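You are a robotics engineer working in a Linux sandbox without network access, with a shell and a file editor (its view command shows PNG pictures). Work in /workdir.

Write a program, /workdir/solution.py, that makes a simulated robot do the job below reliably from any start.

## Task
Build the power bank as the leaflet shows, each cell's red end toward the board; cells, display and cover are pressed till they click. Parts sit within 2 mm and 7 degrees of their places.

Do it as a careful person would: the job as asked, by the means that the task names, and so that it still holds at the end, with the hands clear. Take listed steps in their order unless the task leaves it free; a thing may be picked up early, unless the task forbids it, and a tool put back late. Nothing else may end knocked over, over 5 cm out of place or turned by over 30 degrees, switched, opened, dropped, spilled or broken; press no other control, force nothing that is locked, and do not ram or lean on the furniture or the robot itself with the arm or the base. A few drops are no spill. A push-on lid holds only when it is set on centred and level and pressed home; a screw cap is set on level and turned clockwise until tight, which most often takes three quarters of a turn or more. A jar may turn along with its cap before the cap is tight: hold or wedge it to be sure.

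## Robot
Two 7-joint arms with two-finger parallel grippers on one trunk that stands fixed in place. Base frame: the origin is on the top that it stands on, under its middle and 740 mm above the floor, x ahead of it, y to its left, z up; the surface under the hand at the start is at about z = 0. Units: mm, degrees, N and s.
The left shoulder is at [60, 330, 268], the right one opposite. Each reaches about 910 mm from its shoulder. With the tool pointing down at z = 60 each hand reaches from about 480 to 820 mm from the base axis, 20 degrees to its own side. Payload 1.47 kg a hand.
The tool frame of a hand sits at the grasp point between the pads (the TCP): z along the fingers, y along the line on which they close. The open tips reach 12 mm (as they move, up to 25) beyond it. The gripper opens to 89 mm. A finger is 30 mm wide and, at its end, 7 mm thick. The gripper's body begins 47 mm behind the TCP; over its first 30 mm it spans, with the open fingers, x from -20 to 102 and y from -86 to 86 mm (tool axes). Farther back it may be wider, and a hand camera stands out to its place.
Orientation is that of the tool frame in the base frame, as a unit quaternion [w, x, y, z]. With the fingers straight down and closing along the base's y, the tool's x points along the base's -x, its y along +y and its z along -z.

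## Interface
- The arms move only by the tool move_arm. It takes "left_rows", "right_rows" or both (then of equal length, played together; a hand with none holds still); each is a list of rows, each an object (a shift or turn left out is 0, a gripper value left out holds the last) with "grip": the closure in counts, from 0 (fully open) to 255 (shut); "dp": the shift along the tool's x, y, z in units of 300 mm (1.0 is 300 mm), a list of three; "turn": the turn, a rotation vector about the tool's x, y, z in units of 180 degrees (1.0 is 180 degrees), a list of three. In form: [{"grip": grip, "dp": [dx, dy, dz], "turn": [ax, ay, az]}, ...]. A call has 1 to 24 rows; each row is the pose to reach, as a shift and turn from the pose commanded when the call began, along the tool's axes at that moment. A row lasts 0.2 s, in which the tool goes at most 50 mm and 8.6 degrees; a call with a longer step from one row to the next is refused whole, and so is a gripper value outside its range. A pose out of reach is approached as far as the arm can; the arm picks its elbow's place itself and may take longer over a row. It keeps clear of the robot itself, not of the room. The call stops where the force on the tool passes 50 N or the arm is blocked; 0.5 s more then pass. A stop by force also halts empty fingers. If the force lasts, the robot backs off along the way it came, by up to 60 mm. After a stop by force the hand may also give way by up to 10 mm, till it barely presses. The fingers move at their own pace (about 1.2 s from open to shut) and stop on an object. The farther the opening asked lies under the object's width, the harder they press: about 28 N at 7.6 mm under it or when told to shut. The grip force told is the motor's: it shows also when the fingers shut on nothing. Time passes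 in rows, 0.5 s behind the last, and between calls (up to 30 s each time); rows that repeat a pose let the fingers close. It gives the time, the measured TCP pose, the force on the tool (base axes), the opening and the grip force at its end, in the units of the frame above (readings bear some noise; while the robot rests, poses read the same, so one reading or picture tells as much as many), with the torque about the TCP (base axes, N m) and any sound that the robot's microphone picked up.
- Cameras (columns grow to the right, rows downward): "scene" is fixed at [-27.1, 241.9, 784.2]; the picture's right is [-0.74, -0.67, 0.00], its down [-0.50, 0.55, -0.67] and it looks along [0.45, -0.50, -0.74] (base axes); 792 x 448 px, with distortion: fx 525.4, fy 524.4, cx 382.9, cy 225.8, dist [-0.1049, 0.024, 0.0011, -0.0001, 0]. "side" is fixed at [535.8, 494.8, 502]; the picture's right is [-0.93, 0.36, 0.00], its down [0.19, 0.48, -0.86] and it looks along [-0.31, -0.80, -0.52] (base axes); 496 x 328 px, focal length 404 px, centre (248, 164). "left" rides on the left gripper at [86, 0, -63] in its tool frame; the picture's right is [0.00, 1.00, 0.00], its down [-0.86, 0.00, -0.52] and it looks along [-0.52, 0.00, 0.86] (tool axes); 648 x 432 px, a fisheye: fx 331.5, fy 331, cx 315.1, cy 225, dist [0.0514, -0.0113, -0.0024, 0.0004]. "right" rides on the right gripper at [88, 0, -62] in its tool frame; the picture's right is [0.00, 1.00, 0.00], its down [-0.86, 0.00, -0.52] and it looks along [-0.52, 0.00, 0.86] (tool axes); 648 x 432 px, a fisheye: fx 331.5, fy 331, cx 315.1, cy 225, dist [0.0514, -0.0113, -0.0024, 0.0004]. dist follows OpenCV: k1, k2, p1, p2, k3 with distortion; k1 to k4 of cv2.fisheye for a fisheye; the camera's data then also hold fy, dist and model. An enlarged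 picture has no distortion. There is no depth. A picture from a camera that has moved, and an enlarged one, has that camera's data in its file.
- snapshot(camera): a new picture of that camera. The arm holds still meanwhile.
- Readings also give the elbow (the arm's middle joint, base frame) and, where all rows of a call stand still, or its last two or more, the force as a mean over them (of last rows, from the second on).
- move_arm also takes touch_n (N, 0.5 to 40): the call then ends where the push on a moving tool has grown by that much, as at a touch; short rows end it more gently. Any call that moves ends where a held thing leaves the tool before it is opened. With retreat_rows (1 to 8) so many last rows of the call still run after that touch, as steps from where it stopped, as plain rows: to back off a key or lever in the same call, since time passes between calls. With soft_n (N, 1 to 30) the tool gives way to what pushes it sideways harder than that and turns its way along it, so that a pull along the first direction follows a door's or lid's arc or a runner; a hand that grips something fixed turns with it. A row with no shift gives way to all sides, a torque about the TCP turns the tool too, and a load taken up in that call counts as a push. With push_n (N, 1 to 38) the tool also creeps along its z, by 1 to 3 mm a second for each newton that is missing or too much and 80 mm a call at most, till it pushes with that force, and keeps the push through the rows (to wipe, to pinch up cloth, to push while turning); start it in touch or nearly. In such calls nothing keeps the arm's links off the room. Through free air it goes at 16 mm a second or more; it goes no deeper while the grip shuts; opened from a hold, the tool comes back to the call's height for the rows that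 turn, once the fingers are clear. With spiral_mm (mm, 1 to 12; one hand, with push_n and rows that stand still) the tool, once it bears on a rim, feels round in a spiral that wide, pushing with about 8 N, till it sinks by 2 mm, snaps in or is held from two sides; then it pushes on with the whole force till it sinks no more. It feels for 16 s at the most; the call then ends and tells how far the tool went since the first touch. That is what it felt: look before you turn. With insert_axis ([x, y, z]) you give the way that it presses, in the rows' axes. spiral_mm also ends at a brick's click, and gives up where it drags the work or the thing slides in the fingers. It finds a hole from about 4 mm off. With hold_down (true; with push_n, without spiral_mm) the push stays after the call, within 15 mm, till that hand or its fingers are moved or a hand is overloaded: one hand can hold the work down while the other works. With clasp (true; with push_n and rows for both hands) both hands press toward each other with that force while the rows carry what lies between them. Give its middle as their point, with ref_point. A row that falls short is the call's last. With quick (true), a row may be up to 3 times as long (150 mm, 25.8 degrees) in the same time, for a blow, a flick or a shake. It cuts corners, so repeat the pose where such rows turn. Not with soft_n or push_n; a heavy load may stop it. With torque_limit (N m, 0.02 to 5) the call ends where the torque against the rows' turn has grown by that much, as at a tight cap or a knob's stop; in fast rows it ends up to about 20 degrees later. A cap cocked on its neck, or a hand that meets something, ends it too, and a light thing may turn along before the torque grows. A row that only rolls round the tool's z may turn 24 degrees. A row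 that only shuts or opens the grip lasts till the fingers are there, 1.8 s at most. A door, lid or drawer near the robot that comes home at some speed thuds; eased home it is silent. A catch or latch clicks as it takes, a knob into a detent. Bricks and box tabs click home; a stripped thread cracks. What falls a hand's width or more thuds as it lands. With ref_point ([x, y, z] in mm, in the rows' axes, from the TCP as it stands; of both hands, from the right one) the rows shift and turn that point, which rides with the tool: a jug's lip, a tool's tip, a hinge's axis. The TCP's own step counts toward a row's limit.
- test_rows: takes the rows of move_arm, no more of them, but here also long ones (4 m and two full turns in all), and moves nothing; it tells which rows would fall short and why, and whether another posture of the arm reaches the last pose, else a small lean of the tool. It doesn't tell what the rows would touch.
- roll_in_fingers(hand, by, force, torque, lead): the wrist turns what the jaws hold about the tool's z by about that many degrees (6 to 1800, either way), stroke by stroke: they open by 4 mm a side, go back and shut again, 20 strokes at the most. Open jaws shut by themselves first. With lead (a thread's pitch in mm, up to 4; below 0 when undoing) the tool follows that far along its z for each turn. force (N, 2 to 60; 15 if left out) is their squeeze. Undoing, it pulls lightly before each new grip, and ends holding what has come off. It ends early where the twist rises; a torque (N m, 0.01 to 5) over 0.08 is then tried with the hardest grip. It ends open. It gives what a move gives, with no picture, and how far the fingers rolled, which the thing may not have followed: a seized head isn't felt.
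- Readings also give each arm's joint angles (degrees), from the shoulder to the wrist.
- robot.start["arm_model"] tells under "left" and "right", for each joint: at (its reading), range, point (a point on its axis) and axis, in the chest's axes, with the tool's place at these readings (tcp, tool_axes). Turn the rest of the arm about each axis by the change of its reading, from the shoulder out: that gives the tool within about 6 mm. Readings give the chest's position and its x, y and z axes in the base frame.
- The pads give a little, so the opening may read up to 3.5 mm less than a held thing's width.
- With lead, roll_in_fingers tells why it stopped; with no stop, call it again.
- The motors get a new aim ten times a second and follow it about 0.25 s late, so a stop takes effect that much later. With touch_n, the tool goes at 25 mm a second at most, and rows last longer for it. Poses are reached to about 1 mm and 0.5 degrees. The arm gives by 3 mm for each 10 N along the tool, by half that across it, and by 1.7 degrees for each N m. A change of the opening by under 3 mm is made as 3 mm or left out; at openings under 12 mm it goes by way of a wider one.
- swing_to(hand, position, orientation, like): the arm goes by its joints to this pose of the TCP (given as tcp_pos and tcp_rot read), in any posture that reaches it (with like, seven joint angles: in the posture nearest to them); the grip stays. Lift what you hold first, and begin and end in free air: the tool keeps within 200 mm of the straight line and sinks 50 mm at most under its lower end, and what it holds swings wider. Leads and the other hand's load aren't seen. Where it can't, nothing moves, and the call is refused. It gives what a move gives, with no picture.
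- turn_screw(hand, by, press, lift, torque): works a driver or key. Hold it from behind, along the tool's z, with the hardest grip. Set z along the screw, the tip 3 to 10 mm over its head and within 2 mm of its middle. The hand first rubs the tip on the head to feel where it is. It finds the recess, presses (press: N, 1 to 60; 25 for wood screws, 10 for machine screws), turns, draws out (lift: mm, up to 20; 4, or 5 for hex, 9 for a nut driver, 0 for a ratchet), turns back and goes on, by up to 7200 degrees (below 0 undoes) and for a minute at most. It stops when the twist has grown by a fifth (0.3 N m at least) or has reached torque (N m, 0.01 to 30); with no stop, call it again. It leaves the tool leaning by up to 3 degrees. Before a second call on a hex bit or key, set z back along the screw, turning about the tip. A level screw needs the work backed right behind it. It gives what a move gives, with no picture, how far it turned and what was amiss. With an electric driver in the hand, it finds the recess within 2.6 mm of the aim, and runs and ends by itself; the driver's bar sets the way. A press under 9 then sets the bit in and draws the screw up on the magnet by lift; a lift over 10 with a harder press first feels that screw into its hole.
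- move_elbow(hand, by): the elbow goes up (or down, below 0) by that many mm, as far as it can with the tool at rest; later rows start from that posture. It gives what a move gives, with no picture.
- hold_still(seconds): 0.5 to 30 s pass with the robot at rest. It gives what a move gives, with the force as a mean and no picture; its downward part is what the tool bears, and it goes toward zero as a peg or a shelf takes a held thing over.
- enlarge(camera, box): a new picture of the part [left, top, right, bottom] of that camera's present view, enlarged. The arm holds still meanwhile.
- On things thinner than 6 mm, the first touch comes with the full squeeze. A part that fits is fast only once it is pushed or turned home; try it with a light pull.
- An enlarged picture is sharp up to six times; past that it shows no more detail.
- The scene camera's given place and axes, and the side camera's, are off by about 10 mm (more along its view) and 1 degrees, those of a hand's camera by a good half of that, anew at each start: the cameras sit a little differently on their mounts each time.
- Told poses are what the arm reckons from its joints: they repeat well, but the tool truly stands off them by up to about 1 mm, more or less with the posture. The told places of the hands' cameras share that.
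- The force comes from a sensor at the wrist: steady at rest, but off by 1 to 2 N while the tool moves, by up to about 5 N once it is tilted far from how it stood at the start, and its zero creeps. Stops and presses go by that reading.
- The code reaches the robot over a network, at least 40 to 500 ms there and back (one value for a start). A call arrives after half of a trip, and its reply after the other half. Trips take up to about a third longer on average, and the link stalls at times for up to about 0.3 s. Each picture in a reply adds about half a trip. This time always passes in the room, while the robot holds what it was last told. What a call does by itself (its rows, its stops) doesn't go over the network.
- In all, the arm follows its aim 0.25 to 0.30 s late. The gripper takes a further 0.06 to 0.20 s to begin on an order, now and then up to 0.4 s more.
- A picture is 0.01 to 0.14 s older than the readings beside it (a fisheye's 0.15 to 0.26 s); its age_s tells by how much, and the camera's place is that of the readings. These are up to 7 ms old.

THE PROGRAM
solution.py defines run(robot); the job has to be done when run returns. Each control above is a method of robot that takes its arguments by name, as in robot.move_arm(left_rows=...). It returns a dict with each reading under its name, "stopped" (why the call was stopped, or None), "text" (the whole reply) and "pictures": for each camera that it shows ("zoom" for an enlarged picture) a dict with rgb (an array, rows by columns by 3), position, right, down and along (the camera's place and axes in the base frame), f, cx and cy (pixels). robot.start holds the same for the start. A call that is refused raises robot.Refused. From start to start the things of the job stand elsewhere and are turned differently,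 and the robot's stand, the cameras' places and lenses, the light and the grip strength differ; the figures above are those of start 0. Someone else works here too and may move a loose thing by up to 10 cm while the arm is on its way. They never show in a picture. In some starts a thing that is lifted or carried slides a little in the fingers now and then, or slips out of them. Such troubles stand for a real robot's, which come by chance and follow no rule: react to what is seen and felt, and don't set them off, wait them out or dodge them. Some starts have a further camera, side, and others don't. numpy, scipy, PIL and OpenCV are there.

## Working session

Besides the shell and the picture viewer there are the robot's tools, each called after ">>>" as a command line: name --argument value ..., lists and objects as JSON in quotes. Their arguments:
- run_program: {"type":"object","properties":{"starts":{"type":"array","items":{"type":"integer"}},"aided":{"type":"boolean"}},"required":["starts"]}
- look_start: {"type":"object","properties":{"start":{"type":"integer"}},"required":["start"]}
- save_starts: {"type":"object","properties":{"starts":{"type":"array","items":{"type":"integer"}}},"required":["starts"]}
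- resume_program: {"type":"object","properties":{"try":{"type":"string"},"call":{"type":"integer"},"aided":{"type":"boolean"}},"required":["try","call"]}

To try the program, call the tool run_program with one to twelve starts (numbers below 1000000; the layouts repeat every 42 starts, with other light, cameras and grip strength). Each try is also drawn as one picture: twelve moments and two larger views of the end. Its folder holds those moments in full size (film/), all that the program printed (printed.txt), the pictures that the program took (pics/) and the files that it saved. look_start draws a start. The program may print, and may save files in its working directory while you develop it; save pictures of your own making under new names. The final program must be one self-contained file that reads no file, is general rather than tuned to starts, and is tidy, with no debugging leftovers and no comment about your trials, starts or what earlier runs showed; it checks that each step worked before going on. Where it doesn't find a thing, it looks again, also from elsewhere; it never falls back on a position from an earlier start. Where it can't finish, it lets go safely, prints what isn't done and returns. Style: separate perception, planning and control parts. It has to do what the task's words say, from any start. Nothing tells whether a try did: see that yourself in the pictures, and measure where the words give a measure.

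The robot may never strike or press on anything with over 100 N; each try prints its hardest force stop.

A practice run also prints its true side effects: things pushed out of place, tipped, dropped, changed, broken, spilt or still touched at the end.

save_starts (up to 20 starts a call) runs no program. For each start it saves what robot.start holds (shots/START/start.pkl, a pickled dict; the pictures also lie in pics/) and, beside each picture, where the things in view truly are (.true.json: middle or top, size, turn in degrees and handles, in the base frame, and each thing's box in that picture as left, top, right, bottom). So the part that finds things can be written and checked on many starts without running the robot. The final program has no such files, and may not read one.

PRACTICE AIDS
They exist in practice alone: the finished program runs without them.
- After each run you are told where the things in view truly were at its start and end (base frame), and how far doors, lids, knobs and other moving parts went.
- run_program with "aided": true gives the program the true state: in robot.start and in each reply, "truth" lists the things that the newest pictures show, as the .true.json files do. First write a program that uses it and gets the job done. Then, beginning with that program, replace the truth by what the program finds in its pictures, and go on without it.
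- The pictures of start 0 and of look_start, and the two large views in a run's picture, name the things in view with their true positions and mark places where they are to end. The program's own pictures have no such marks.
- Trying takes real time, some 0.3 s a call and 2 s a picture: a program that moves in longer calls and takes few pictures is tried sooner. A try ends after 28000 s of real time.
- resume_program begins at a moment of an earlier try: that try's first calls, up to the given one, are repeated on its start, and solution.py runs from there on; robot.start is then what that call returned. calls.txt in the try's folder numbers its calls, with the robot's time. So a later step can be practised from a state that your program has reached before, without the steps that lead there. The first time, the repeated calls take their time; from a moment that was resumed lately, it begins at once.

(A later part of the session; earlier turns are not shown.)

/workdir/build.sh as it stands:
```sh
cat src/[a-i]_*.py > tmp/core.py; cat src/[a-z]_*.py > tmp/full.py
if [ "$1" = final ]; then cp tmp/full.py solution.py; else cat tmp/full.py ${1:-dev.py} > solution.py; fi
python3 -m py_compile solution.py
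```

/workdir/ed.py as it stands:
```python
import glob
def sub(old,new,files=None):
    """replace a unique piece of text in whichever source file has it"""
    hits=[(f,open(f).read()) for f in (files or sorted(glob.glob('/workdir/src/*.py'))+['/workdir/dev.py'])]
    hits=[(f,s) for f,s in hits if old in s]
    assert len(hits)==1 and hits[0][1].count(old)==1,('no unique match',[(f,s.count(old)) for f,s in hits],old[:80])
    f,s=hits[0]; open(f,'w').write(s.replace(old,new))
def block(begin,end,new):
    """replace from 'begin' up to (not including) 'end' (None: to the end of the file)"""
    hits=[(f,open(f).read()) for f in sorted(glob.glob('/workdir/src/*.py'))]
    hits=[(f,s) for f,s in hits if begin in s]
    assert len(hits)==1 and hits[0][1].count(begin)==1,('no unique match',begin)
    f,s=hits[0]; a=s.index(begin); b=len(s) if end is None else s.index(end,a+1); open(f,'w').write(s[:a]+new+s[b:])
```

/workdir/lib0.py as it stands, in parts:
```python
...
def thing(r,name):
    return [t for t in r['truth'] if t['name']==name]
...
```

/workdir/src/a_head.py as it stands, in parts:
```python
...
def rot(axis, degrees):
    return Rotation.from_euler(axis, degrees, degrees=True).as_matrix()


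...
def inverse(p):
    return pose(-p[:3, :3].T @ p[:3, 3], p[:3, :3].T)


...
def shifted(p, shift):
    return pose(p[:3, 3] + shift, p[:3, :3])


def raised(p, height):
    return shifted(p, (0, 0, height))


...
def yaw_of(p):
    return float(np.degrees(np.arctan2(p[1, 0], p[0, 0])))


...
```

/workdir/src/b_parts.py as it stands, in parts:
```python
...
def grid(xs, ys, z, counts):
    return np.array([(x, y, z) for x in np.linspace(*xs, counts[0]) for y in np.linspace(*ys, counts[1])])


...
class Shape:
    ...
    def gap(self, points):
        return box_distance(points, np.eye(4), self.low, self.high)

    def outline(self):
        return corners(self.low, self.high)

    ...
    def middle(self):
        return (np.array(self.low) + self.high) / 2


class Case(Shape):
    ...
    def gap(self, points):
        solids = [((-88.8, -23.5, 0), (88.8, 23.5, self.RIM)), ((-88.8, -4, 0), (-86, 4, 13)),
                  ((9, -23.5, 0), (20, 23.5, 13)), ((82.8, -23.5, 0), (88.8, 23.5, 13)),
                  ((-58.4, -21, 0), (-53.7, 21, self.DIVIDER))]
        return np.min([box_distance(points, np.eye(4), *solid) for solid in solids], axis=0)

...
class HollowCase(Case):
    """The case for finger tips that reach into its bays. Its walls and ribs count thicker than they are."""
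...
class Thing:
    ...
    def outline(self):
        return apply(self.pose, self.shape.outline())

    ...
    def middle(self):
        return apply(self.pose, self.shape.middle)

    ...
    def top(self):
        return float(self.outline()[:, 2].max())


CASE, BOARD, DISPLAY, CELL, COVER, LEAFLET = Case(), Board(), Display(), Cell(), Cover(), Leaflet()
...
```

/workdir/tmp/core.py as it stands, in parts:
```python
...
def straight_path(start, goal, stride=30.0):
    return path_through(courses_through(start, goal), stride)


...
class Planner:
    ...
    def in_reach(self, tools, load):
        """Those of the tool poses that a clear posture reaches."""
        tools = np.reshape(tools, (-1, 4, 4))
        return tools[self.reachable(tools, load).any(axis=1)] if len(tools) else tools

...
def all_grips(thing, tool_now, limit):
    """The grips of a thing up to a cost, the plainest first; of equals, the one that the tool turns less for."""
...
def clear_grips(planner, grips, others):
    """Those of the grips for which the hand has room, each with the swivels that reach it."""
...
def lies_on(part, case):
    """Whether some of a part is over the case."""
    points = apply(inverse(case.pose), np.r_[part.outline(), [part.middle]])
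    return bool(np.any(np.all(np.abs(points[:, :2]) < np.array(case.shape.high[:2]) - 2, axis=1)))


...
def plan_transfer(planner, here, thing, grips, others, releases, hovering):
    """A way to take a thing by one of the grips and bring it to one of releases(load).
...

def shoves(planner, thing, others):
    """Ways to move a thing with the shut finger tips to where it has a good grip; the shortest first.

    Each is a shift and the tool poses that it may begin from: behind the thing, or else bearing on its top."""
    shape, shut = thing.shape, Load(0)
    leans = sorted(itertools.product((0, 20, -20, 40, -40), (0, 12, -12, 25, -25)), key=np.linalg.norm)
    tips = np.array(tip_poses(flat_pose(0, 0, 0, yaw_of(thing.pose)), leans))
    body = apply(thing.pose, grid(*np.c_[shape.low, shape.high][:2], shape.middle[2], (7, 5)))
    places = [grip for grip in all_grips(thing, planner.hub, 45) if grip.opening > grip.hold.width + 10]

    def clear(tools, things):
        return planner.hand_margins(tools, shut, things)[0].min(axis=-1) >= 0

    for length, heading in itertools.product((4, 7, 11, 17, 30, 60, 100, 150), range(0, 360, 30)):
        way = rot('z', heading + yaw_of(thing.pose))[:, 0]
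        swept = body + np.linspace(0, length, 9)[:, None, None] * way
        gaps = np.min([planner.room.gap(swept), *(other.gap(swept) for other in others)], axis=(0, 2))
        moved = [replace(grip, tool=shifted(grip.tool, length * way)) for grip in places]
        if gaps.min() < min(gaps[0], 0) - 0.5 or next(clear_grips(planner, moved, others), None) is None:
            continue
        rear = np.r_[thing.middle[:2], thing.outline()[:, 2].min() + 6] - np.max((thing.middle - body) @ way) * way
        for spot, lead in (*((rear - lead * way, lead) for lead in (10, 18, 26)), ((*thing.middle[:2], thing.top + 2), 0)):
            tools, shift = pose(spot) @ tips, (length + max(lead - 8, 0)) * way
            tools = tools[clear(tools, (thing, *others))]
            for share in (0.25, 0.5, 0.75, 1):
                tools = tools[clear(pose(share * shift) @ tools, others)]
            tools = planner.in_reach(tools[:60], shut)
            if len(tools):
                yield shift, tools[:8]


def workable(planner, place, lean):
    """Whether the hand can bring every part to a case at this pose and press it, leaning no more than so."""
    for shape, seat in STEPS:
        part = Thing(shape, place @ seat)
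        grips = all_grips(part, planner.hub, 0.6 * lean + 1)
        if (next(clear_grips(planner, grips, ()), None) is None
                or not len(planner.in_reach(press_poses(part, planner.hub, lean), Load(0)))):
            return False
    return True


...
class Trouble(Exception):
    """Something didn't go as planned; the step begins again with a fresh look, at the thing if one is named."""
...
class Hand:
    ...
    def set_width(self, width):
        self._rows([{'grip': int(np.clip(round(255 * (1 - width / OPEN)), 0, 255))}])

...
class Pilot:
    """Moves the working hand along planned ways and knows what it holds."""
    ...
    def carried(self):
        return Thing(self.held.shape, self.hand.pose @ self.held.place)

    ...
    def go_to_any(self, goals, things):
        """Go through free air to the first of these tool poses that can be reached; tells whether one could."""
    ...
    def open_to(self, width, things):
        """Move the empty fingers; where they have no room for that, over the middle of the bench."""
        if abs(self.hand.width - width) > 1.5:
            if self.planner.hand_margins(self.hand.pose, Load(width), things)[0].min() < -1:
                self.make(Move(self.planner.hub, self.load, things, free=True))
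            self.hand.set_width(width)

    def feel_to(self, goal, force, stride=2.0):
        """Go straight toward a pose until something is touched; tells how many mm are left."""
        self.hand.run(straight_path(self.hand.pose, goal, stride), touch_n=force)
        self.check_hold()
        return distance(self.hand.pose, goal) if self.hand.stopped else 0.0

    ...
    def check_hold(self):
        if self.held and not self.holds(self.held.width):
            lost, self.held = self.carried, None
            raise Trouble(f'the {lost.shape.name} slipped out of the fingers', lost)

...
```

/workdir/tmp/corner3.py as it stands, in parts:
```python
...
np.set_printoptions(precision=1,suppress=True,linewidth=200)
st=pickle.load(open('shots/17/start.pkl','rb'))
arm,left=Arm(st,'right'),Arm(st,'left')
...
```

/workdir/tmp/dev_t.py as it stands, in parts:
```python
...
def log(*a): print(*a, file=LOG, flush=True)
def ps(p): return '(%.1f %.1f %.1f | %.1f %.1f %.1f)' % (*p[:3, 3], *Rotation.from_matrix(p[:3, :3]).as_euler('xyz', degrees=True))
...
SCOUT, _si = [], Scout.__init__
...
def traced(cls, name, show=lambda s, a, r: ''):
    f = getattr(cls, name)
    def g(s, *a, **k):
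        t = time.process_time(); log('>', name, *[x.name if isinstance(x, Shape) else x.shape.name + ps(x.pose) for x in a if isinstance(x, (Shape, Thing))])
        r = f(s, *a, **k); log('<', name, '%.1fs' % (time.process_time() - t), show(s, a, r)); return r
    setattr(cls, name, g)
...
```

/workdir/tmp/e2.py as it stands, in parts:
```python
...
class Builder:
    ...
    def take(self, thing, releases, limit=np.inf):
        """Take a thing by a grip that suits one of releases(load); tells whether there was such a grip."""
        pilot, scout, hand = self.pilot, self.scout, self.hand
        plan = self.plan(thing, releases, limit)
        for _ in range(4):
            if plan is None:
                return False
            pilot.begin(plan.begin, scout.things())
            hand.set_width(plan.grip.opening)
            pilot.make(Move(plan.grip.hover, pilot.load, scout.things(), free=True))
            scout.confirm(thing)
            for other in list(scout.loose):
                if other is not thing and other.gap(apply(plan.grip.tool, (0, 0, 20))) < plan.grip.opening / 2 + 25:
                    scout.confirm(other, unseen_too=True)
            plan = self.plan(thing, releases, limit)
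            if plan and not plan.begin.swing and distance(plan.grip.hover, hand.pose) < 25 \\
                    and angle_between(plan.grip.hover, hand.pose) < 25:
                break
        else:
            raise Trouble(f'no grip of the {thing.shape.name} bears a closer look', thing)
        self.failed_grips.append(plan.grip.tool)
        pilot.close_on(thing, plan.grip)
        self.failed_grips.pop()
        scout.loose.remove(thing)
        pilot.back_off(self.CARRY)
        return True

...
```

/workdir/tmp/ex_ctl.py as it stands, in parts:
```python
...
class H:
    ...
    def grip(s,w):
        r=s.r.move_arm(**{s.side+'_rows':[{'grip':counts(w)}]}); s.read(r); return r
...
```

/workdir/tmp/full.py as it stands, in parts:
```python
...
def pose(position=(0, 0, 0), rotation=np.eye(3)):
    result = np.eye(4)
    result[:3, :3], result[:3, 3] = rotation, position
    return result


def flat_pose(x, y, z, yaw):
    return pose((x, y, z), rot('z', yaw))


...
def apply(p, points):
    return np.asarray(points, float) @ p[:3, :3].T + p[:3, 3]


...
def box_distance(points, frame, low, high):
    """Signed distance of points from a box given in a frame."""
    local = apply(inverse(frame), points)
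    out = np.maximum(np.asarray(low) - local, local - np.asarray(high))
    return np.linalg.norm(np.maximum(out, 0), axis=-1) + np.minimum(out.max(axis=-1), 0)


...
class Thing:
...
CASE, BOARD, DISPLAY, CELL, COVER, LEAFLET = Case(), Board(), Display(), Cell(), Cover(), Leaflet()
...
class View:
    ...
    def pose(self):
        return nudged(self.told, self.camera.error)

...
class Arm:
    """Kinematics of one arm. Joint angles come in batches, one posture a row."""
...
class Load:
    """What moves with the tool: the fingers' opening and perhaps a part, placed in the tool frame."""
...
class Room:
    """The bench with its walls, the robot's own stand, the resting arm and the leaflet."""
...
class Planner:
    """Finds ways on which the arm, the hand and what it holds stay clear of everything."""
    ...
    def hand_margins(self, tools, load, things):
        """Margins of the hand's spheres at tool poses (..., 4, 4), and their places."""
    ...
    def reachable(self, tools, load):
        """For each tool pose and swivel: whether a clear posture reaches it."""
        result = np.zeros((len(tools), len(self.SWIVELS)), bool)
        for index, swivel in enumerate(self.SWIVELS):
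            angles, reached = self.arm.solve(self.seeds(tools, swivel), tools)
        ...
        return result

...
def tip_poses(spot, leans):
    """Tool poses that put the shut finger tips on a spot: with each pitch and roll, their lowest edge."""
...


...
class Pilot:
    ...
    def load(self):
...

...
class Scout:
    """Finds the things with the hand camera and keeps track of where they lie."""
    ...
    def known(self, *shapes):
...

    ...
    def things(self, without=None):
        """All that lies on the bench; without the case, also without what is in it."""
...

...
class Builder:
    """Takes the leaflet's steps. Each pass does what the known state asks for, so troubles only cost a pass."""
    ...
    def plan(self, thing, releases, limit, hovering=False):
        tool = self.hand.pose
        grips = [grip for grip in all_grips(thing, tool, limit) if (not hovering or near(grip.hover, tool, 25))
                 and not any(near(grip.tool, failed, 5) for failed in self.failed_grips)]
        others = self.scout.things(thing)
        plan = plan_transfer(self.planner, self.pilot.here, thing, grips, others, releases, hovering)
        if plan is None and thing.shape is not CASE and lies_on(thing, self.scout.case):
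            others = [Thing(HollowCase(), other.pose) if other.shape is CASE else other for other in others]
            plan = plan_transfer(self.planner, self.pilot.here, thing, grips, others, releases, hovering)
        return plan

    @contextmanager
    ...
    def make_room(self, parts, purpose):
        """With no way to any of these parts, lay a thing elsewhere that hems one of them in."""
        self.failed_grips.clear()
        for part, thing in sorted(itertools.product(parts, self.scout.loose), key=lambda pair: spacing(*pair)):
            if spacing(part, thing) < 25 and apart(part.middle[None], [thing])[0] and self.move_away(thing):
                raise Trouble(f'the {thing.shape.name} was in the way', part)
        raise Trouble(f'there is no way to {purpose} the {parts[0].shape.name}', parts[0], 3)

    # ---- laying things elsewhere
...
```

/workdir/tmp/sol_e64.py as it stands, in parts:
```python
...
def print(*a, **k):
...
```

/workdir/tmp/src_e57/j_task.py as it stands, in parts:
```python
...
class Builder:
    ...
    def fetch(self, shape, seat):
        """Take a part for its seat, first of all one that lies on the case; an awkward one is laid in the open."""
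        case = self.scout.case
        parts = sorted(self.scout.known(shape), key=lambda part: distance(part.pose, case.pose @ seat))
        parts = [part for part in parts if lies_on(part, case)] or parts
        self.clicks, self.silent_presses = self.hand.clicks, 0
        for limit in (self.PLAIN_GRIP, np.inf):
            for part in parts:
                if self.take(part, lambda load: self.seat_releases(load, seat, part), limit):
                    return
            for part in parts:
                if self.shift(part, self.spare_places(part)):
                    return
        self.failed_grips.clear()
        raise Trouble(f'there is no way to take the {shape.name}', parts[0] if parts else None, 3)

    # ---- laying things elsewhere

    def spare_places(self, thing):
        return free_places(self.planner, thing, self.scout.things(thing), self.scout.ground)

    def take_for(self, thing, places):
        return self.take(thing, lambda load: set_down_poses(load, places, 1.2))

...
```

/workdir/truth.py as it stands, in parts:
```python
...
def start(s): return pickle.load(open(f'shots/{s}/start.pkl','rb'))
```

```bash
cd /workdir && cat > tmp/corner4.py <<'E'
import sys; sys.path.insert(0,'.'); sys.path.insert(0,'tmp')
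from full import *
import pickle,time
np.set_printoptions(precision=1,suppress=True,linewidth=200)
st=pickle.load(open('shots/17/start.pkl','rb'))
arm,left=Arm(st,'right'),Arm(st,'left')
P=Planner(arm,Room(arm.shoulder,left.shoulder)); P.room.leaflet=Thing(LEAFLET,flat_pose(601,-142,0,-91))
leans=list(itertools.product((0,20,-20,40,-40,55,-55,65,-65),(0,12,-12,25,-25,40,-40)))
L=np.repeat(leans,12,axis=0); tips=np.array(tip_poses(np.eye(4),leans)); shut=Load(0)
for x,y,a in [(640.3,-475,-29),(640,-486,7),(215,-489,3),(151,-486,-7),(583,-395,68),(604,-482,16),(559,-486,8),(658,-470,-44),(586,-481,18),(523,-480,19),(621,-466,-69),(329,-490,0),(632,-477,26),(656,-466,66)]:
    c=Thing(CELL,flat_pose(x,y,9.2,a)); line=''
    for off in (-22,0,22):
        tools=pose(apply(c.pose,(off,0,11.2)))@tips
        ok=P.hand_margins(tools,shut,(c,))[0].min(axis=1)>=0
        r=P.reachable(tools[ok],shut).any(axis=1) if ok.any() else np.zeros(0,bool)
        line+=' | %d/%d %s'%(r.sum(),ok.sum(),sorted({tuple(np.abs(l).tolist()) for l in L[ok][r]})[:3])
    print(x,y,a,line,flush=True)
E
OMP_NUM_THREADS=1 timeout 550 python3 tmp/corner4.py
```

```text
640.3 -475 -29  | 3/3 [(20, 40), (55, 0), (65, 0)] | 1/1 [(65, 25)] | 0/0 []
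640 -486 7  | 0/0 [] | 0/0 [] | 0/0 []
215 -489 3  | 0/0 [] | 0/0 [] | 0/0 []
151 -486 -7  | 1/2 [(65, 40)] | 1/1 [(65, 12)] | 0/0 []
583 -395 68  | 16/33 [(0, 0), (0, 12), (20, 0)] | 1/4 [(20, 40)] | 0/0 []
604 -482 16  | 0/0 [] | 2/2 [(55, 40), (65, 40)] | 2/2 [(20, 40), (65, 25)]
559 -486 8  | 0/0 [] | 1/1 [(65, 12)] | 2/2 [(65, 12), (65, 40)]
658 -470 -44  | 8/8 [(40, 0), (40, 40), (55, 12)] | 0/0 [] | 0/0 []
586 -481 18  | 0/0 [] | 5/5 [(40, 40), (55, 40), (65, 12)] | 4/4 [(20, 40), (55, 12), (65, 12)]
523 -480 19  | 0/0 [] | 16/16 [(0, 40), (20, 40), (40, 40)] | 23/23 [(20, 40), (40, 0), (40, 12)]
621 -466 -69  | 13/20 [(20, 0), (20, 12), (20, 25)] | 2/2 [(20, 40), (65, 0)] | 0/0 []
329 -490 0  | 0/0 [] | 0/0 [] | 0/0 []
632 -477 26  | 0/0 [] | 1/1 [(65, 25)] | 1/1 [(65, 0)]
656 -466 66  | 0/0 [] | 0/0 [] | 6/11 [(55, 12), (55, 40), (65, 12)]
```

```bash
cd /workdir && cat > tmp/e67.py <<'E'
from ed import *
block("def shoves(planner, thing, others):","def workable(",'''def shoves(planner, thing, others):
    """Ways to move a thing with the shut finger tips to where it has a good grip; the shortest first.

    Each is a shift and the tool poses that it may begin from: behind the thing, or else bearing on its top."""
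    shape, shut, yaw = thing.shape, Load(0), yaw_of(thing.pose)
    leans = sorted(itertools.product((0, 20, -20, 40, -40, 55, -55), (0, 12, -12, 25, -25, 40, -40)), key=np.linalg.norm)
    tips = np.array(tip_poses(flat_pose(0, 0, 0, yaw), leans))
    body = apply(thing.pose, grid(*np.c_[shape.low, shape.high][:2], shape.middle[2], (7, 5)))
    grips = [grip for grip in all_grips(thing, planner.hub, 45) if grip.opening > grip.hold.width + 10]

    def clear(tools, things):
        return tools[planner.hand_margins(tools, shut, things)[0].min(axis=1) >= 0]

    tops = apply(thing.pose, np.outer((0, -0.65, 0.65), (shape.high[0], 0, 0)) + (0, 0, shape.high[2] + 1))
    on_it = planner.in_reach(clear(np.concatenate([pose(top) @ tips for top in tops]), (thing, *others)), shut)
    for length, heading in itertools.product((4, 7, 11, 17, 30, 60, 100, 150), range(0, 360, 30)):
        way = rot('z', yaw + heading)[:, 0]
        swept = body + np.linspace(0, length, 9)[:, None, None] * way
        gaps = np.min([planner.room.gap(swept), *(other.gap(swept) for other in others)], axis=(0, 2))
        moved = [replace(grip, tool=shifted(grip.tool, length * way)) for grip in grips]
        if gaps.min() < min(gaps[0], 0) - 0.5 or next(clear_grips(planner, moved, others), None) is None:
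            continue
        rear = np.r_[thing.middle[:2] - np.max((thing.middle - body) @ way) * way[:2], thing.outline()[:, 2].min() + 6]
        behind = planner.in_reach(clear(pose(rear - 18 * way) @ tips, (thing, *others)), shut)
        for tools, shift in ((behind, (length + 11) * way), (on_it, length * way)):
            tools = [tool for tool in tools if len(clear(straight_path(tool, shifted(tool, shift), 8.0), others)) ]
            if tools:
                yield shift, tools[:8]


''')
sub("""            tools = [tool for tool in tools if len(clear(straight_path(tool, shifted(tool, shift), 8.0), others)) ]
            if tools:
""","""            for _ in range(4):
                tools = clear(pose(shift / 4) @ tools, others)
            if len(tools):
""")
sub("yield shift, tools[:8]","yield shift, pose(-shift) @ tools[:8]")
sub("""        others = self.scout.things(thing)
        plan = plan_transfer(self.planner, self.pilot.here, thing, grips, others, releases, hovering)
        if plan is None and thing.shape is not CASE and lies_on(thing, self.scout.case):
            others = [Thing(HollowCase(), other.pose) if other.shape is CASE else other for other in others]
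            plan = plan_transfer(self.planner, self.pilot.here, thing, grips, others, releases, hovering)
        return plan
""","""        for others in self.surroundings(thing):
            plan = plan_transfer(self.planner, self.pilot.here, thing, grips, others, releases, hovering)
            if plan:
                return plan
        return None

    def surroundings(self, thing):
        \"\"\"The other things; if it lies in the case, then once more, with room for the fingers in the bays.\"\"\"
        others = self.scout.things(thing)
        yield others
        if thing.shape is not CASE and lies_on(thing, self.scout.case):
            yield [Thing(HollowCase(), other.pose) if other.shape is CASE else other for other in others]
""")
sub("""        raise Trouble(f'there is no way to {purpose} the {parts[0].shape.name}', parts[0], 3)
""","""        for part in parts:
            if part in self.scout.loose:
                self.shove(part)
        raise Trouble(f'there is no way to {purpose} the {parts[0].shape.name}', parts[0], 3)

    def shove(self, part):
        \"\"\"Move a part that the fingers can't get round with their shut tips, if there is a way to.\"\"\"
        pilot, hand, scout = self.pilot, self.hand, self.scout
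        for shift, tools in itertools.islice(shoves(self.planner, part, list(self.surroundings(part))[-1]), 4):
            pilot.open_to(0, scout.things())
            if pilot.go_to_any([raised(tool, 20) for tool in tools], scout.things()):
                pilot.feel_to(raised(hand.pose, -23), 4.0, 1.5)
                pilot.feel_to(shifted(hand.pose, shift), 12.0)
                part.pose = shifted(part.pose, shift)
                raise Trouble(f'the {part.shape.name} was out of reach of a grip and was shoved', part)
""")
sub('''"""With no way to any of these parts, lay a thing elsewhere that hems one of them in."""''','''"""With no way to any of these parts, lay a thing elsewhere that hems one of them in, or shove the part."""''')
E
PYTHONPATH=. python3 tmp/e67.py; sh build.sh; OMP_NUM_THREADS=1 timeout 550 python3 tmp/corner3.py; grep -n "no way\|slipped" runs/040_start53/log.txt | head -5; grep -B12 -m1 "no way" runs/040_start53/log.txt | grep "#\|plan" | cut -c1-120
```

```text
[np.float64(0.0), np.float64(0.0), np.float64(0.0)]
640.3 -475 -29 grips 1 None 4.1s
201 -468 -53 grips 0 (array([ 6.6, 15.6,  0. ]), array([ 205. , -458.6,   42.4]), array([-0.3, -0.6, -0.8]), 8) 2.7s
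640 -486 7 grips 0 None 3.8s
215 -489 3 grips 0 None 7.0s
151 -486 -7 grips 0 None 6.6s
583 -395 68 grips 0 (array([-59.4,  -8.4,   0. ]), array([ 572.9, -396.4,   42.4]), array([ 0.6,  0.1, -0.8]), 8) 3.8s
604 -482 16 grips 0 (array([-97. ,  24.2,   0. ]), array([ 616.2, -468.4,   45.6]), array([ 0.6, -0.6, -0.6]), 1) 3.8s
571 -467 59 grips 0 (array([-51.4,  30.9,   0. ]), array([ 566.1, -466.2,   48.3]), array([ 0.4, -0.5, -0.7]), 8) 3.5s
559 -486 8 grips 0 None 4.4s
658 -470 -44 grips 2 (array([-58.2,  14.5,   0. ]), array([ 650.6, -460.4,   46.1]), array([ 0.7, -0.4, -0.6]), 4) 3.1s
171 -468 -52 grips 0 (array([ 6.4, 15.8,  0. ]), array([ 175.8, -466.6,   48.3]), array([-0.4, -0.6, -0.7]), 8) 2.8s
139 -466 85 grips 0 (array([ 5.2, 59.8,  0. ]), array([ 151. , -440.2,   45.6]), array([-0.7, -0.3, -0.6]), 3) 5.0s
586 -481 18 grips 0 (array([-58.7,  12.5,   0. ]), array([ 597.7, -467. ,   45.6]), array([ 0.6, -0.5, -0.6]), 1) 3.9s
206 -471 -40 grips 0 (array([7.1, 8.4, 0. ]), array([ 212.6, -463.2,   42.4]), array([-0.4, -0.5, -0.8]), 8) 2.5s
523 -480 19 grips 0 (array([2.6, 3. , 0. ]), array([ 519.7, -470.4,   42.4]), array([ 0.2, -0.6, -0.8]), 8) 0.8s
621 -466 -69 grips 2 (array([-59.3,   9.4,   0. ]), array([ 612.8, -457. ,   46.1]), array([ 0.8, -0.3, -0.6]), 8) 4.0s
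329 -490 0 grips 3 None 8.3s
620 -417 -61 grips 1 (array([-41. ,   0.7,   0. ]), array([ 667.9, -416.7,   34.7]), array([ 0.4, -0. , -0.9]), 2) 4.6s
632 -477 26 grips 0 None 4.3s
656 -466 66 grips 0 None 3.6s
134:!! board: the board slipped out of the fingers
248:!! board: there is no way to take the board
264:!! board: there is no way to take the board
281:!! board: there is no way to take the board
299:!! board: there is no way to take the board
> plan board(340.5 -144.6 4.3 | 0.0 0.0 0.9)
< plan 0.0s None
> plan board(340.5 -144.6 4.3 | 0.0 0.0 0.9)
< plan 0.0s None
> plan board(340.5 -144.6 4.3 | 0.0 0.0 0.9)
< plan 0.0s None
```

```bash
cd /workdir && cat > tmp/dev_b.py <<'E'


# ---- experiment: drop parts into the bays, then let the builder recover
DROPS = dict(board=3, display=0)
STOP = DISPLAY
RNG = np.random.default_rng(int(time.time() * 1000) % 100000)
STATE = dict(armed=False)
_close = Pilot.close_on
def close_on(s, thing, grip):
    _close(s, thing, grip)
    STATE['armed'] = DROPS.get(thing.shape.name, 0) > 0 and thing.shape in Scout.SHAPES and not lies_on(thing, SCOUT[0].case)
Pilot.close_on = close_on
_make = Pilot.make
def make(s, move):
    if not (s.held and move.free and STATE['armed']):
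        return _make(s, move)
    STATE['armed'] = False; DROPS[s.held.shape.name] -= 1
    case = SCOUT[0].case
    goals = [case.pose @ flat_pose(RNG.choice(Case.BAYS) + RNG.uniform(-9, 9), RNG.uniform(-8, 8), RNG.uniform(22, 36), RNG.choice((0, 90, 180, 270)) + RNG.normal(0, 12)) @ inverse(s.held.place) for _ in range(8)]
    if s.go_to_any(goals, SCOUT[0].things()):
        log('EXP drop', s.held.shape.name, ps(inverse(case.pose) @ s.carried.pose))
        s.hand.set_width(s.held.width + 7)
        s.check_hold()
    _make(s, move)
Pilot.make = make
Builder.PATIENCE = 22
traced(Builder, 'shove')

class Done(Exception): pass
_adv = Builder.advance
def advance(s, shape, seat):
    if shape is STOP: raise Done()
    for t in s.scout.loose:
        if t.shape is not CASE and s.scout.known(CASE) and lies_on(t, s.scout.case): log('ON CASE', type(t.shape).__name__, ps(inverse(s.scout.case.pose) @ t.pose))
    return _adv(s, shape, seat)
Builder.advance = advance
_bld = Builder.build
def build(s):
    try: return _bld(s)
    except Done: return False
Builder.build = build
E
cat dev.py tmp/dev_b.py > tmp/dev_t.py; sh build.sh tmp/dev_t.py
```

```text
(no output)
```

>>> run_program --starts '[53,57,61,62]' --aided true

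```text
start 53: the program ran to its end; ended at 331 s after 233 calls; force stops 0; side effects: none; picture: runs/044_start53/film.png
truly, at the start (base frame, mm): power bank case middle [350.0, -192.0, 10.0], turned 92.0 degrees; charger board middle [334.0, 93.0, 14.0], turned -88.0 degrees; purple cell middle [251.0, -169.0, 9.0], turned 104.0 degrees; purple cell middle [195.0, -64.0, 9.0], turned -134.0 degrees; purple cell middle [307.0, -420.0, 9.0], turned 55.0 degrees; purple cell middle [186.0, -177.0, 9.0], turned -155.0 degrees; charge display middle [408.0, 96.0, 14.0], turned -88.0 degrees; power bank cover middle [457.0, -136.0, 10.0], turned 71.0 degrees; power bank leaflet middle [647.0, -58.0, 133.0], turned -91.0 degrees; black work mat middle [414.0, -140.0, 2.0], turned -96.0 degrees; small parts mat middle [368.0, 94.0, 5.0], turned -88.0 degrees; cell mat middle [399.0, -323.0, 4.0], turned -90.0 degrees; scrap tray middle [399.0, 213.0, 11.0], turned -90.0 degrees
truly, at the end (base frame, mm): power bank case middle [350.0, -191.0, 10.0], turned 92.0 degrees; charger board middle [352.0, -263.0, 14.0], turned 92.0 degrees; purple cell middle [251.0, -169.0, 9.0], turned 104.0 degrees; purple cell middle [195.0, -64.0, 9.0], turned -134.0 degrees; purple cell middle [307.0, -420.0, 9.0], turned 55.0 degrees; purple cell middle [186.0, -177.0, 9.0], turned -155.0 degrees; charge display middle [408.0, 96.0, 14.0], turned -88.0 degrees; power bank cover middle [457.0, -136.0, 10.0], turned 71.0 degrees; black work mat middle [415.0, -140.0, 2.0], turned -96.0 degrees; small parts mat middle [368.0, 94.0, 5.0], turned -88.0 degrees; power bank leaflet middle [647.0, -58.0, 133.0], turned -91.0 degrees; scrap tray middle [399.0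, 213.0, 11.0], turned -90.0 degrees; cell mat middle [399.0, -323.0, 4.0], turned -90.0 degrees; phone cover middle [369.0, 398.0, 29.0], turned -90.0 degrees; blue battery middle [429.0, 590.0, 14.0], turned -90.0 degrees; green parts mat middle [389.0, 590.0, 5.0], turned -90.0 degrees
board: the board slipped out of the fingers
board: the board slipped out of the fingers
board: the board slipped out of the fingers
Not built in: display, cell, cell, cell, cell, cover
calls 233 pictures 77 cpu 41

start 57: the program ran to its end; ended at 180 s after 122 calls; force stops 0; side effects: none; picture: runs/044_start57/film.png
truly, at the start (base frame, mm): power bank case middle [362.0, -138.0, 10.0], turned -90.0 degrees; charger board middle [399.0, 60.0, 14.0], turned -100.0 degrees; purple cell middle [214.0, -235.0, 9.0], turned -178.0 degrees; purple cell middle [486.0, -281.0, 12.0], turned -173.0 degrees; purple cell middle [475.0, -74.0, 12.0], turned -119.0 degrees; purple cell middle [393.0, -440.0, 9.0], turned -123.0 degrees; charge display middle [471.0, 47.0, 14.0], turned -100.0 degrees; power bank cover middle [289.0, -108.0, 8.0], turned -97.0 degrees; cell mat middle [399.0, -323.0, 4.0], turned -90.0 degrees; power bank leaflet middle [652.0, -169.0, 133.0], turned -90.0 degrees; black work mat middle [404.0, -138.0, 2.0], turned -90.0 degrees; small parts mat middle [432.0, 54.0, 5.0], turned -100.0 degrees; scrap tray middle [399.0, 213.0, 11.0], turned -90.0 degrees
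truly, at the end (base frame, mm): power bank case middle [362.0, -138.0, 10.0], turned -90.0 degrees; charger board middle [359.0, -187.0, 9.0], turned 11.0 degrees; purple cell middle [214.0, -235.0, 9.0], turned -178.0 degrees; purple cell middle [486.0, -281.0, 12.0], turned -173.0 degrees; purple cell middle [475.0, -74.0, 12.0], turned -119.0 degrees; purple cell middle [393.0, -440.0, 9.0], turned -123.0 degrees; charge display middle [471.0, 47.0, 14.0], turned -100.0 degrees; power bank cover middle [289.0, -108.0, 8.0], turned -97.0 degrees; black work mat middle [404.0, -138.0, 2.0], turned -90.0 degrees; small parts mat middle [432.0, 54.0, 5.0], turned -100.0 degrees; scrap tray middle [399.0, 213.0, 11.0], turned -90.0 degrees; cell mat middle [399.0, -323.0, 4.0], turned -90.0 degrees; power bank leaflet middle [652.0, -169.0, 133.0], turned -90.0 degrees; phone cover middle [369.0, 398.0, 29.0], turned -90.0 degrees; blue battery middle [429.0, 590.0, 14.0], turned -90.0 degrees; green parts mat middle [389.0, 590.0, 5.0], turned -90.0 degrees
board: the board slipped out of the fingers
board: there is no way to take the board
board: there is no way to take the board
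board: there is no way to take the board
board: there is no way to take the board
board: there is no way to take the board
board: there is no way to take the board
board: there is no way to take the board
board: there is no way to take the board
Not built in: board, display, cell, cell, cell, cell, cover
calls 122 pictures 49 cpu 43

start 61: the program ran to its end; ended at 535 s after 511 calls; force stops 0; side effects: none; picture: runs/044_start61/film.png
truly, at the start (base frame, mm): power bank case middle [269.0, -127.0, 10.0], turned -88.0 degrees; charger board middle [359.0, 72.0, 14.0], turned -92.0 degrees; purple cell middle [513.0, -358.0, 9.0], turned 96.0 degrees; purple cell middle [247.0, -387.0, 9.0], turned -41.0 degrees; purple cell middle [200.0, -282.0, 9.0], turned -106.0 degrees; purple cell middle [224.0, -159.0, 12.0], turned 91.0 degrees; charge display middle [433.0, 70.0, 14.0], turned -92.0 degrees; power bank cover middle [389.0, -114.0, 10.0], turned 92.0 degrees; cell mat middle [399.0, -323.0, 4.0], turned -90.0 degrees; small parts mat middle [393.0, 71.0, 5.0], turned -92.0 degrees; black work mat middle [311.0, -125.0, 2.0], turned -88.0 degrees; power bank leaflet middle [647.0, -137.0, 133.0], turned -92.0 degrees; scrap tray middle [399.0, 213.0, 11.0], turned -90.0 degrees
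truly, at the end (base frame, mm): power bank case middle [268.0, -126.0, 10.0], turned -88.0 degrees; charger board middle [265.0, -55.0, 14.0], turned -88.0 degrees; purple cell middle [513.0, -358.0, 9.0], turned 96.0 degrees; purple cell middle [247.0, -387.0, 9.0], turned -41.0 degrees; purple cell middle [200.0, -282.0, 9.0], turned -106.0 degrees; purple cell middle [224.0, -159.0, 12.0], turned 91.0 degrees; charge display middle [433.0, 70.0, 14.0], turned -92.0 degrees; power bank cover middle [389.0, -114.0, 10.0], turned 92.0 degrees; black work mat middle [310.0, -125.0, 2.0], turned -88.0 degrees; small parts mat middle [393.0, 71.0, 5.0], turned -92.0 degrees; scrap tray middle [399.0, 213.0, 11.0], turned -90.0 degrees; power bank leaflet middle [647.0, -137.0, 133.0], turned -92.0 degrees; cell mat middle [399.0, -323.0, 4.0], turned -90.0 degrees; phone cover middle [369.0, 398.0, 29.0], turned -90.0 degrees; blue battery middle [429.0, 590.0, 14.0], turned -90.0 degrees; green parts mat middle [389.0, 590.0, 5.0], turned -90.0 degrees
board: the board slipped out of the fingers
board: the board slipped out of the fingers
board: the board slipped out of the fingers
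Not built in: display, cell, cell, cell, cell, cover
calls 511 pictures 297 cpu 132

start 62: the program ran to its end; ended at 589 s after 477 calls; force stops 0; side effects: none; picture: runs/044_start62/film.png
truly, at the start (base frame, mm): power bank case middle [297.0, -104.0, 9.0], turned 176.0 degrees; charger board middle [274.0, 34.0, 14.0], turned -85.0 degrees; purple cell middle [286.0, -339.0, 11.0], turned 29.0 degrees; purple cell middle [210.0, -275.0, 9.0], turned 157.0 degrees; purple cell middle [318.0, -200.0, 12.0], turned -73.0 degrees; purple cell middle [501.0, -204.0, 9.0], turned 91.0 degrees; charge display middle [348.0, 40.0, 14.0], turned -85.0 degrees; power bank cover middle [448.0, -142.0, 10.0], turned -95.0 degrees; power bank leaflet middle [638.0, -121.0, 133.0], turned -89.0 degrees; cell mat middle [395.0, -320.0, 4.0], turned -92.0 degrees; black work mat middle [398.0, -137.0, 2.0], turned -95.0 degrees; small parts mat middle [308.0, 37.0, 5.0], turned -85.0 degrees; scrap tray middle [399.0, 213.0, 11.0], turned -90.0 degrees
truly, at the end (base frame, mm): power bank case middle [297.0, -104.0, 9.0], turned 176.0 degrees; charger board middle [249.0, -99.0, 7.0], turned -96.0 degrees; purple cell middle [286.0, -339.0, 11.0], turned 29.0 degrees; purple cell middle [210.0, -275.0, 9.0], turned 157.0 degrees; purple cell middle [318.0, -200.0, 12.0], turned -73.0 degrees; purple cell middle [501.0, -204.0, 9.0], turned 91.0 degrees; charge display middle [348.0, 40.0, 14.0], turned -85.0 degrees; power bank cover middle [421.0, -153.0, 10.0], turned -97.0 degrees; small parts mat middle [308.0, 37.0, 5.0], turned -85.0 degrees; black work mat middle [398.0, -137.0, 2.0], turned -95.0 degrees; power bank leaflet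 middle [638.0, -121.0, 133.0], turned -89.0 degrees; scrap tray middle [399.0, 213.0, 11.0], turned -90.0 degrees; cell mat middle [395.0, -320.0, 4.0], turned -92.0 degrees; phone cover middle [369.0, 398.0, 29.0], turned -90.0 degrees; blue battery middle [429.0, 590.0, 14.0], turned -90.0 degrees; green parts mat middle [389.0, 590.0, 5.0], turned -90.0 degrees
board: the board slipped out of the fingers
board: a find does not bear a closer look
board: the board slipped out of the fingers
board: the board was out of reach of a grip and was shoved
board: the board slipped out of the fingers
board: there is no way to take the board
board: there is no way to take the board
board: there is no way to take the board
board: there is no way to take the board
board: there is no way to take the board
board: there is no way to take the board
Not built in: board, display, cell, cell, cell, cell, cover
calls 477 pictures 297 cpu 162
```

```bash
cd /workdir && for s in 53 57 61 62; do echo "== $s"; grep "EXP\|ON CASE\|^!!\|^> shove\|^< shove\|^< plan.*cost" runs/044_start$s/log.txt | uniq | cut -c1-110 | head -22; done; grep -A14 -m1 "^> shove" runs/044_start62/log.txt | cut -c1-130
```

```text
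== 53
< plan 0.3s cost 0 open 47.0 swing False (334.4 95.6 37.5 | 180.0 0.0 -87.4)
< plan 0.2s cost 0 open 47.0 swing False (333.8 96.4 36.9 | 180.0 0.0 -87.6)
EXP drop board (49.5 -3.9 24.3 | 0.1 0.4 167.9)
!! board: the board slipped out of the fingers
ON CASE Board (50.1 -3.8 5.3 | 13.5 -0.2 166.8)
< plan 0.2s cost 32 open 36.0 swing False (353.5 -141.8 39.1 | 180.0 3.5 168.5)
< plan 0.3s cost 32 open 36.0 swing False (353.6 -143.0 39.9 | 178.8 2.6 168.6)
< plan 0.2s cost 0 open 47.0 swing False (379.3 -66.8 28.1 | 177.1 -1.6 78.8)
< plan 0.2s cost 0 open 47.0 swing False (379.7 -66.0 30.1 | 180.0 0.0 78.7)
EXP drop board (47.1 -7.5 27.9 | 0.0 -0.1 -1.8)
!! board: the board slipped out of the fingers
ON CASE Board (47.7 -6.7 5.1 | -14.0 -0.2 -2.4)
< plan 0.2s cost 35 open 36.0 swing False (363.1 -143.7 40.8 | -179.6 -4.1 -0.7)
< plan 0.2s cost 32 open 36.0 swing False (357.2 -145.7 40.5 | -177.4 -1.4 -0.2)
< plan 0.2s cost 0 open 47.0 swing False (380.4 -73.7 28.0 | 180.0 -0.1 90.2)
< plan 0.1s cost 0 open 47.0 swing False (382.3 -73.3 30.6 | 180.0 -0.1 90.2)
EXP drop board (-27.6 -6.7 27.0 | 0.3 0.1 10.4)
!! board: the board slipped out of the fingers
ON CASE Board (-27.2 -6.3 4.3 | -14.4 1.9 10.0)
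< plan 0.2s cost 35 open 36.0 swing False (364.1 -216.4 39.8 | 178.2 -4.4 11.9)
< plan 0.2s cost 35 open 36.0 swing False (363.4 -216.2 41.3 | 179.3 -5.1 12.3)
< plan 0.2s cost 0 open 47.0 swing False (284.3 -128.3 27.2 | -177.7 2.3 11.9)
== 57
< plan 0.2s cost 0 open 47.0 swing False (399.1 63.9 36.1 | -180.0 -0.0 79.9)
< plan 0.1s cost 0 open 47.0 swing False (399.5 64.1 37.4 | -180.0 -0.0 79.8)
EXP drop board (49.9 -3.5 36.1 | 0.0 0.0 103.5)
!! board: the board slipped out of the fingers
ON CASE Board (49.6 -2.2 0.5 | 0.1 0.0 101.2)
> shove board(359.7 -187.5 4.4 | 0.0 0.0 11.3)
< shove 1.7s 
!! board: there is no way to take the board
ON CASE Board (50.1 -2.5 0.5 | 0.1 0.0 101.1)
> shove board(359.6 -188.2 4.2 | 0.0 0.0 11.2)
< shove 1.6s 
!! board: there is no way to take the board
ON CASE Board (49.0 -3.1 2.4 | 0.1 0.0 101.1)
< plan 0.3s cost 63 open 41.4 swing False (353.2 -187.9 37.8 | -180.0 40.0 11.2)
> shove board(359.9 -187.1 5.3 | 0.0 0.0 11.8)
< shove 2.2s 
!! board: there is no way to take the board
ON CASE Board (49.7 -3.5 1.0 | 0.1 -0.0 101.2)
> shove board(358.5 -187.5 4.3 | 0.0 0.0 11.3)
< shove 2.1s 
!! board: there is no way to take the board
ON CASE Board (49.5 -3.1 0.4 | -0.2 -4.1 101.1)
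== 61
< plan 0.4s cost 0 open 47.0 swing False (357.7 75.7 37.2 | 180.0 -0.0 87.9)
< plan 0.4s cost 6 open 47.0 swing False (358.0 77.3 39.0 | 180.0 10.0 88.0)
EXP drop board (-21.9 -3.1 32.1 | -0.2 -0.1 8.1)
!! board: the board slipped out of the fingers
< plan 1.0s cost 35 open 36.0 swing True (256.2 -106.1 40.4 | 179.7 3.9 13.2)
< plan 0.2s cost 29 open 36.0 swing False (270.5 -102.8 39.3 | -178.7 2.5 13.0)
< plan 0.2s cost 0 open 47.0 swing False (179.9 -66.0 29.1 | -178.6 0.4 -76.3)
< plan 0.1s cost 0 open 47.0 swing False (178.6 -66.3 27.1 | -178.6 0.5 -76.8)
EXP drop board (-13.9 3.8 31.4 | -0.2 -0.4 -169.5)
!! board: the board slipped out of the fingers
ON CASE Board (-13.8 2.9 4.9 | -13.3 1.6 -169.0)
< plan 0.2s cost 41 open 36.0 swing False (278.5 -109.5 41.3 | 178.4 6.8 13.4)
< plan 0.2s cost 40 open 36.0 swing False (277.3 -109.8 41.9 | 179.5 -3.2 13.9)
< plan 0.2s cost 0 open 47.0 swing False (182.0 -73.0 26.8 | 179.8 -0.2 103.3)
< plan 0.1s cost 0 open 47.0 swing False (182.5 -72.8 26.6 | -179.0 0.7 102.9)
EXP drop board (48.7 -1.2 30.0 | -0.1 0.2 174.1)
!! board: the board slipped out of the fingers
< plan 0.5s cost 56 open 36.0 swing False (270.7 -176.1 33.9 | -180.0 -50.0 174.3)
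< plan 0.1s cost 71 open 30.4 swing False (263.8 -174.2 35.9 | -180.0 -50.0 174.4)
< plan 0.4s cost 0 open 47.0 swing True (340.4 -253.9 29.8 | -180.0 -0.3 -96.2)
< plan 0.1s cost 0 open 47.0 swing False (339.2 -253.9 27.1 | 180.0 -0.3 -96.0)
ON CASE Board (-71.3 -0.2 6.9 | -0.0 0.0 -0.2)
== 62
< plan 0.2s cost 0 open 47.0 swing False (274.7 38.0 38.6 | -180.0 0.0 94.6)
< plan 0.1s cost 0 open 47.0 swing False (274.9 38.1 37.0 | 180.0 -0.0 94.4)
EXP drop board (-25.1 2.4 34.9 | 0.1 -0.2 75.2)
!! board: the board slipped out of the fingers
!! board: a find does not bear a closer look
< plan 0.2s cost 32 open 36.0 swing False (318.7 -107.4 40.1 | -179.3 -8.0 -20.4)
< plan 0.2s cost 32 open 36.0 swing False (318.7 -107.0 40.4 | -178.9 -8.0 -20.5)
< plan 0.2s cost 0 open 47.0 swing False (381.1 -45.7 28.4 | 179.2 -3.1 -110.1)
< plan 0.1s cost 0 open 47.0 swing False (381.5 -47.7 30.7 | -180.0 -0.0 -110.3)
!! board: the board slipped out of the fingers
ON CASE Board (-14.2 0.8 -0.3 | -0.4 1.8 169.5)
< plan 0.3s cost 49 open 36.0 swing False (313.7 -95.6 35.4 | -180.0 -30.0 -104.7)
< plan 0.5s cost 63 open 30.4 swing True (314.7 -90.2 33.9 | -174.5 -49.3 -109.1)
> shove board(312.2 -107.8 1.6 | -2.4 -4.0 -14.6)
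!! board: the board was out of reach of a grip and was shoved
ON CASE Board (-20.0 -3.4 1.2 | -0.1 1.9 178.8)
< plan 0.3s cost 43 open 36.0 swing False (318.2 -92.9 36.6 | -180.0 -20.0 -95.5)
< plan 0.2s cost 43 open 36.0 swing False (318.0 -93.1 39.1 | -180.0 -20.0 -95.4)
< plan 0.2s cost 0 open 47.0 swing False (357.7 -53.3 27.7 | 179.9 0.0 -95.8)
< plan 0.1s cost 0 open 47.0 swing False (358.3 -52.7 30.6 | 179.8 -1.7 -95.5)
EXP drop board (44.5 -3.9 27.0 | 0.2 -0.3 87.3)
!! board: the board slipped out of the fingers
> shove board(312.2 -107.8 1.6 | -2.4 -4.0 -14.6)
  #395 move_arm 1 {} grip 255 [323.2 -49.6  69.2] w 0.0 F [1.4 1.  0.5]    
  #396 move_arm 10 {}  [ 316.  -106.5   61.7] w 0.0 F [ 0.5  0.3 -0.4]   [ 82  -1 -32 149 -31  42 126] 
  #397 move_arm 2 {}  [ 315.9 -111.    57. ] w 0.0 F [ 0.4  0.1 -0.2]    
  #398 move_arm 16 {'touch_n': 4.0}  [ 316.7 -110.7   38.2] w 0.0 F [0.4 0.1 0.1]  stopped in row 15 (right hand): the force on th
  #399 move_arm 9 {'touch_n': 12.0}  [328.6 -99.   38.4] w 0.0 F [ 0.  -0.3 -0.6]   [ 80   4 -32 150 -35  32 124] 
!! board: the board was out of reach of a grip and was shoved
  #400 move_arm 5 {}  [319.4 -90.3  71.3] w 0.0 F [ 0.8 -0.2 -0.3]    
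> review
  #401 move_arm 1 {} grip 0 [319.5 -90.3  71.1] w 88.8 F [ 0.6  0.  -0.5]    
  #402 move_arm 3 {}  [304.1 -83.9 107.3] w 88.8 F [ 0.  -0.2 -0.4]    
  #403 hold_still 0 {}  [304.4 -83.8 107.2] w 88.8 F [-0.1 -0.1 -0.2]    
  fit p270 refit case span 3 q 0.96 n 669 (297.2 -103.9 2.7 | -0.1 1.9 175.7) d [-0.2 -0.1 -0.1 -0.   0.  -0. ]
  fit p271 refit board span 3 q 0.19 n 233 (321.0 -97.5 9.4 | 0.0 -0.0 -14.0) d [-2.6 -2.6  7.9  0.  -0.   0.6]
  fit p271 refit board span 3 q 0.24 n 234 (321.1 -98.8 10.2 | -2.5 -4.8 -12.6) d [-1.5 -4.2  8.6  0.1 -1.   2. ]
```

```bash
cd /workdir && sed -i 's/all_grips(thing, planner.hub, 45)/all_grips(thing, planner.hub, 60)/' src/h_grips.py && sh build.sh && cat > tmp/mc_shove.py <<'E'
import sys; sys.path.insert(0,'.'); sys.path.insert(0,'tmp')
from full import *
import pickle,time
np.set_printoptions(precision=1,suppress=True,linewidth=200)
st=pickle.load(open('shots/17/start.pkl','rb'))
arm,left=Arm(st,'right'),Arm(st,'left')
P=Planner(arm,Room(arm.shoulder,left.shoulder)); P.room.leaflet=Thing(LEAFLET,flat_pose(651,-142,0,-91))
I=np.eye(4)
def exact(points,rib=1.8,wall=21.4):
    room=np.max([-box_distance(points,I,(x-32.3,-wall,Case.FLOOR),(x+32.3,wall,99)) for x in Case.BAYS],axis=0)
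    ribs=np.min([box_distance(points,I,(x+dx-3.3,-rib,0),(x+dx+3.3,rib,11)) for x in Case.BAYS for dx in (-23.9,23.9)],axis=0)
    return np.minimum(room,ribs)
rng=np.random.default_rng(0)
def sample(shape):
    while True:
        p=flat_pose(rng.uniform(-53,12),rng.uniform(-21,21),2,rng.uniform(-180,180))
        pts=apply(p,grid((shape.low[0],shape.high[0]),(shape.low[1],shape.high[1]),5,(13,19)))
        if exact(pts).min()>0: return p
for shape in (BOARD,DISPLAY,DISPLAY.fallen[1]):
    res=[]
    for _ in range(int(sys.argv[1])):
        case=Thing(HollowCase(),flat_pose(340,-138,3.2,rng.choice((-90,90,0,170)))); p=sample(shape); t=Thing(shape,case.pose@p)
        n=len(list(itertools.islice(clear_grips(P,all_grips(t,P.hub,np.inf),(case,)),4)))
        r=None if n>=4 else next(shoves(P,t,(case,)),None)
        res.append(0 if n>=4 else 1 if r else 2)
        if n<4 and not r: print('  ',p[:2,3]+(20.8,0),round(yaw_of(p)),n,flush=True)
    print(type(shape).__name__,np.bincount(res,minlength=3),flush=True)
E
OMP_NUM_THREADS=1 timeout 570 python3 tmp/mc_shove.py 50
```

```text
   [-2.8 -4.4] -96 0
   [ 1.4 -4.4] 104 0
   [-1.   2.1] -74 0
   [-1.3  3.5] 97 0
   [ 2.4 -1.4] 88 0
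   [ 2.1 -2.9] -86 0
   [2.5 4. ] -105 0
   [1.4 6.5] 88 0
   [ 1.  -6.7] 95 0
   [ 2.1 -7. ] -93 0
   [ 2.1 -3. ] 93 0
   [2.4 6.4] -90 0
   [-0.7 -0.3] -81 0
   [1.7 6.4] -96 0
   [-0.4 -1. ] 77 0
   [ 1.3 -0.8] -72 0
   [1.2 2.9] 76 0
   [-0.9 -3.9] 85 2
   [-2.2  1.6] -79 0
   [-1.4  4.2] -78 0
Board [29  1 20]
   [16.7 11.3] 78 0
Display [45  4  1]
DisplayOnEdge [47  3  0]
```

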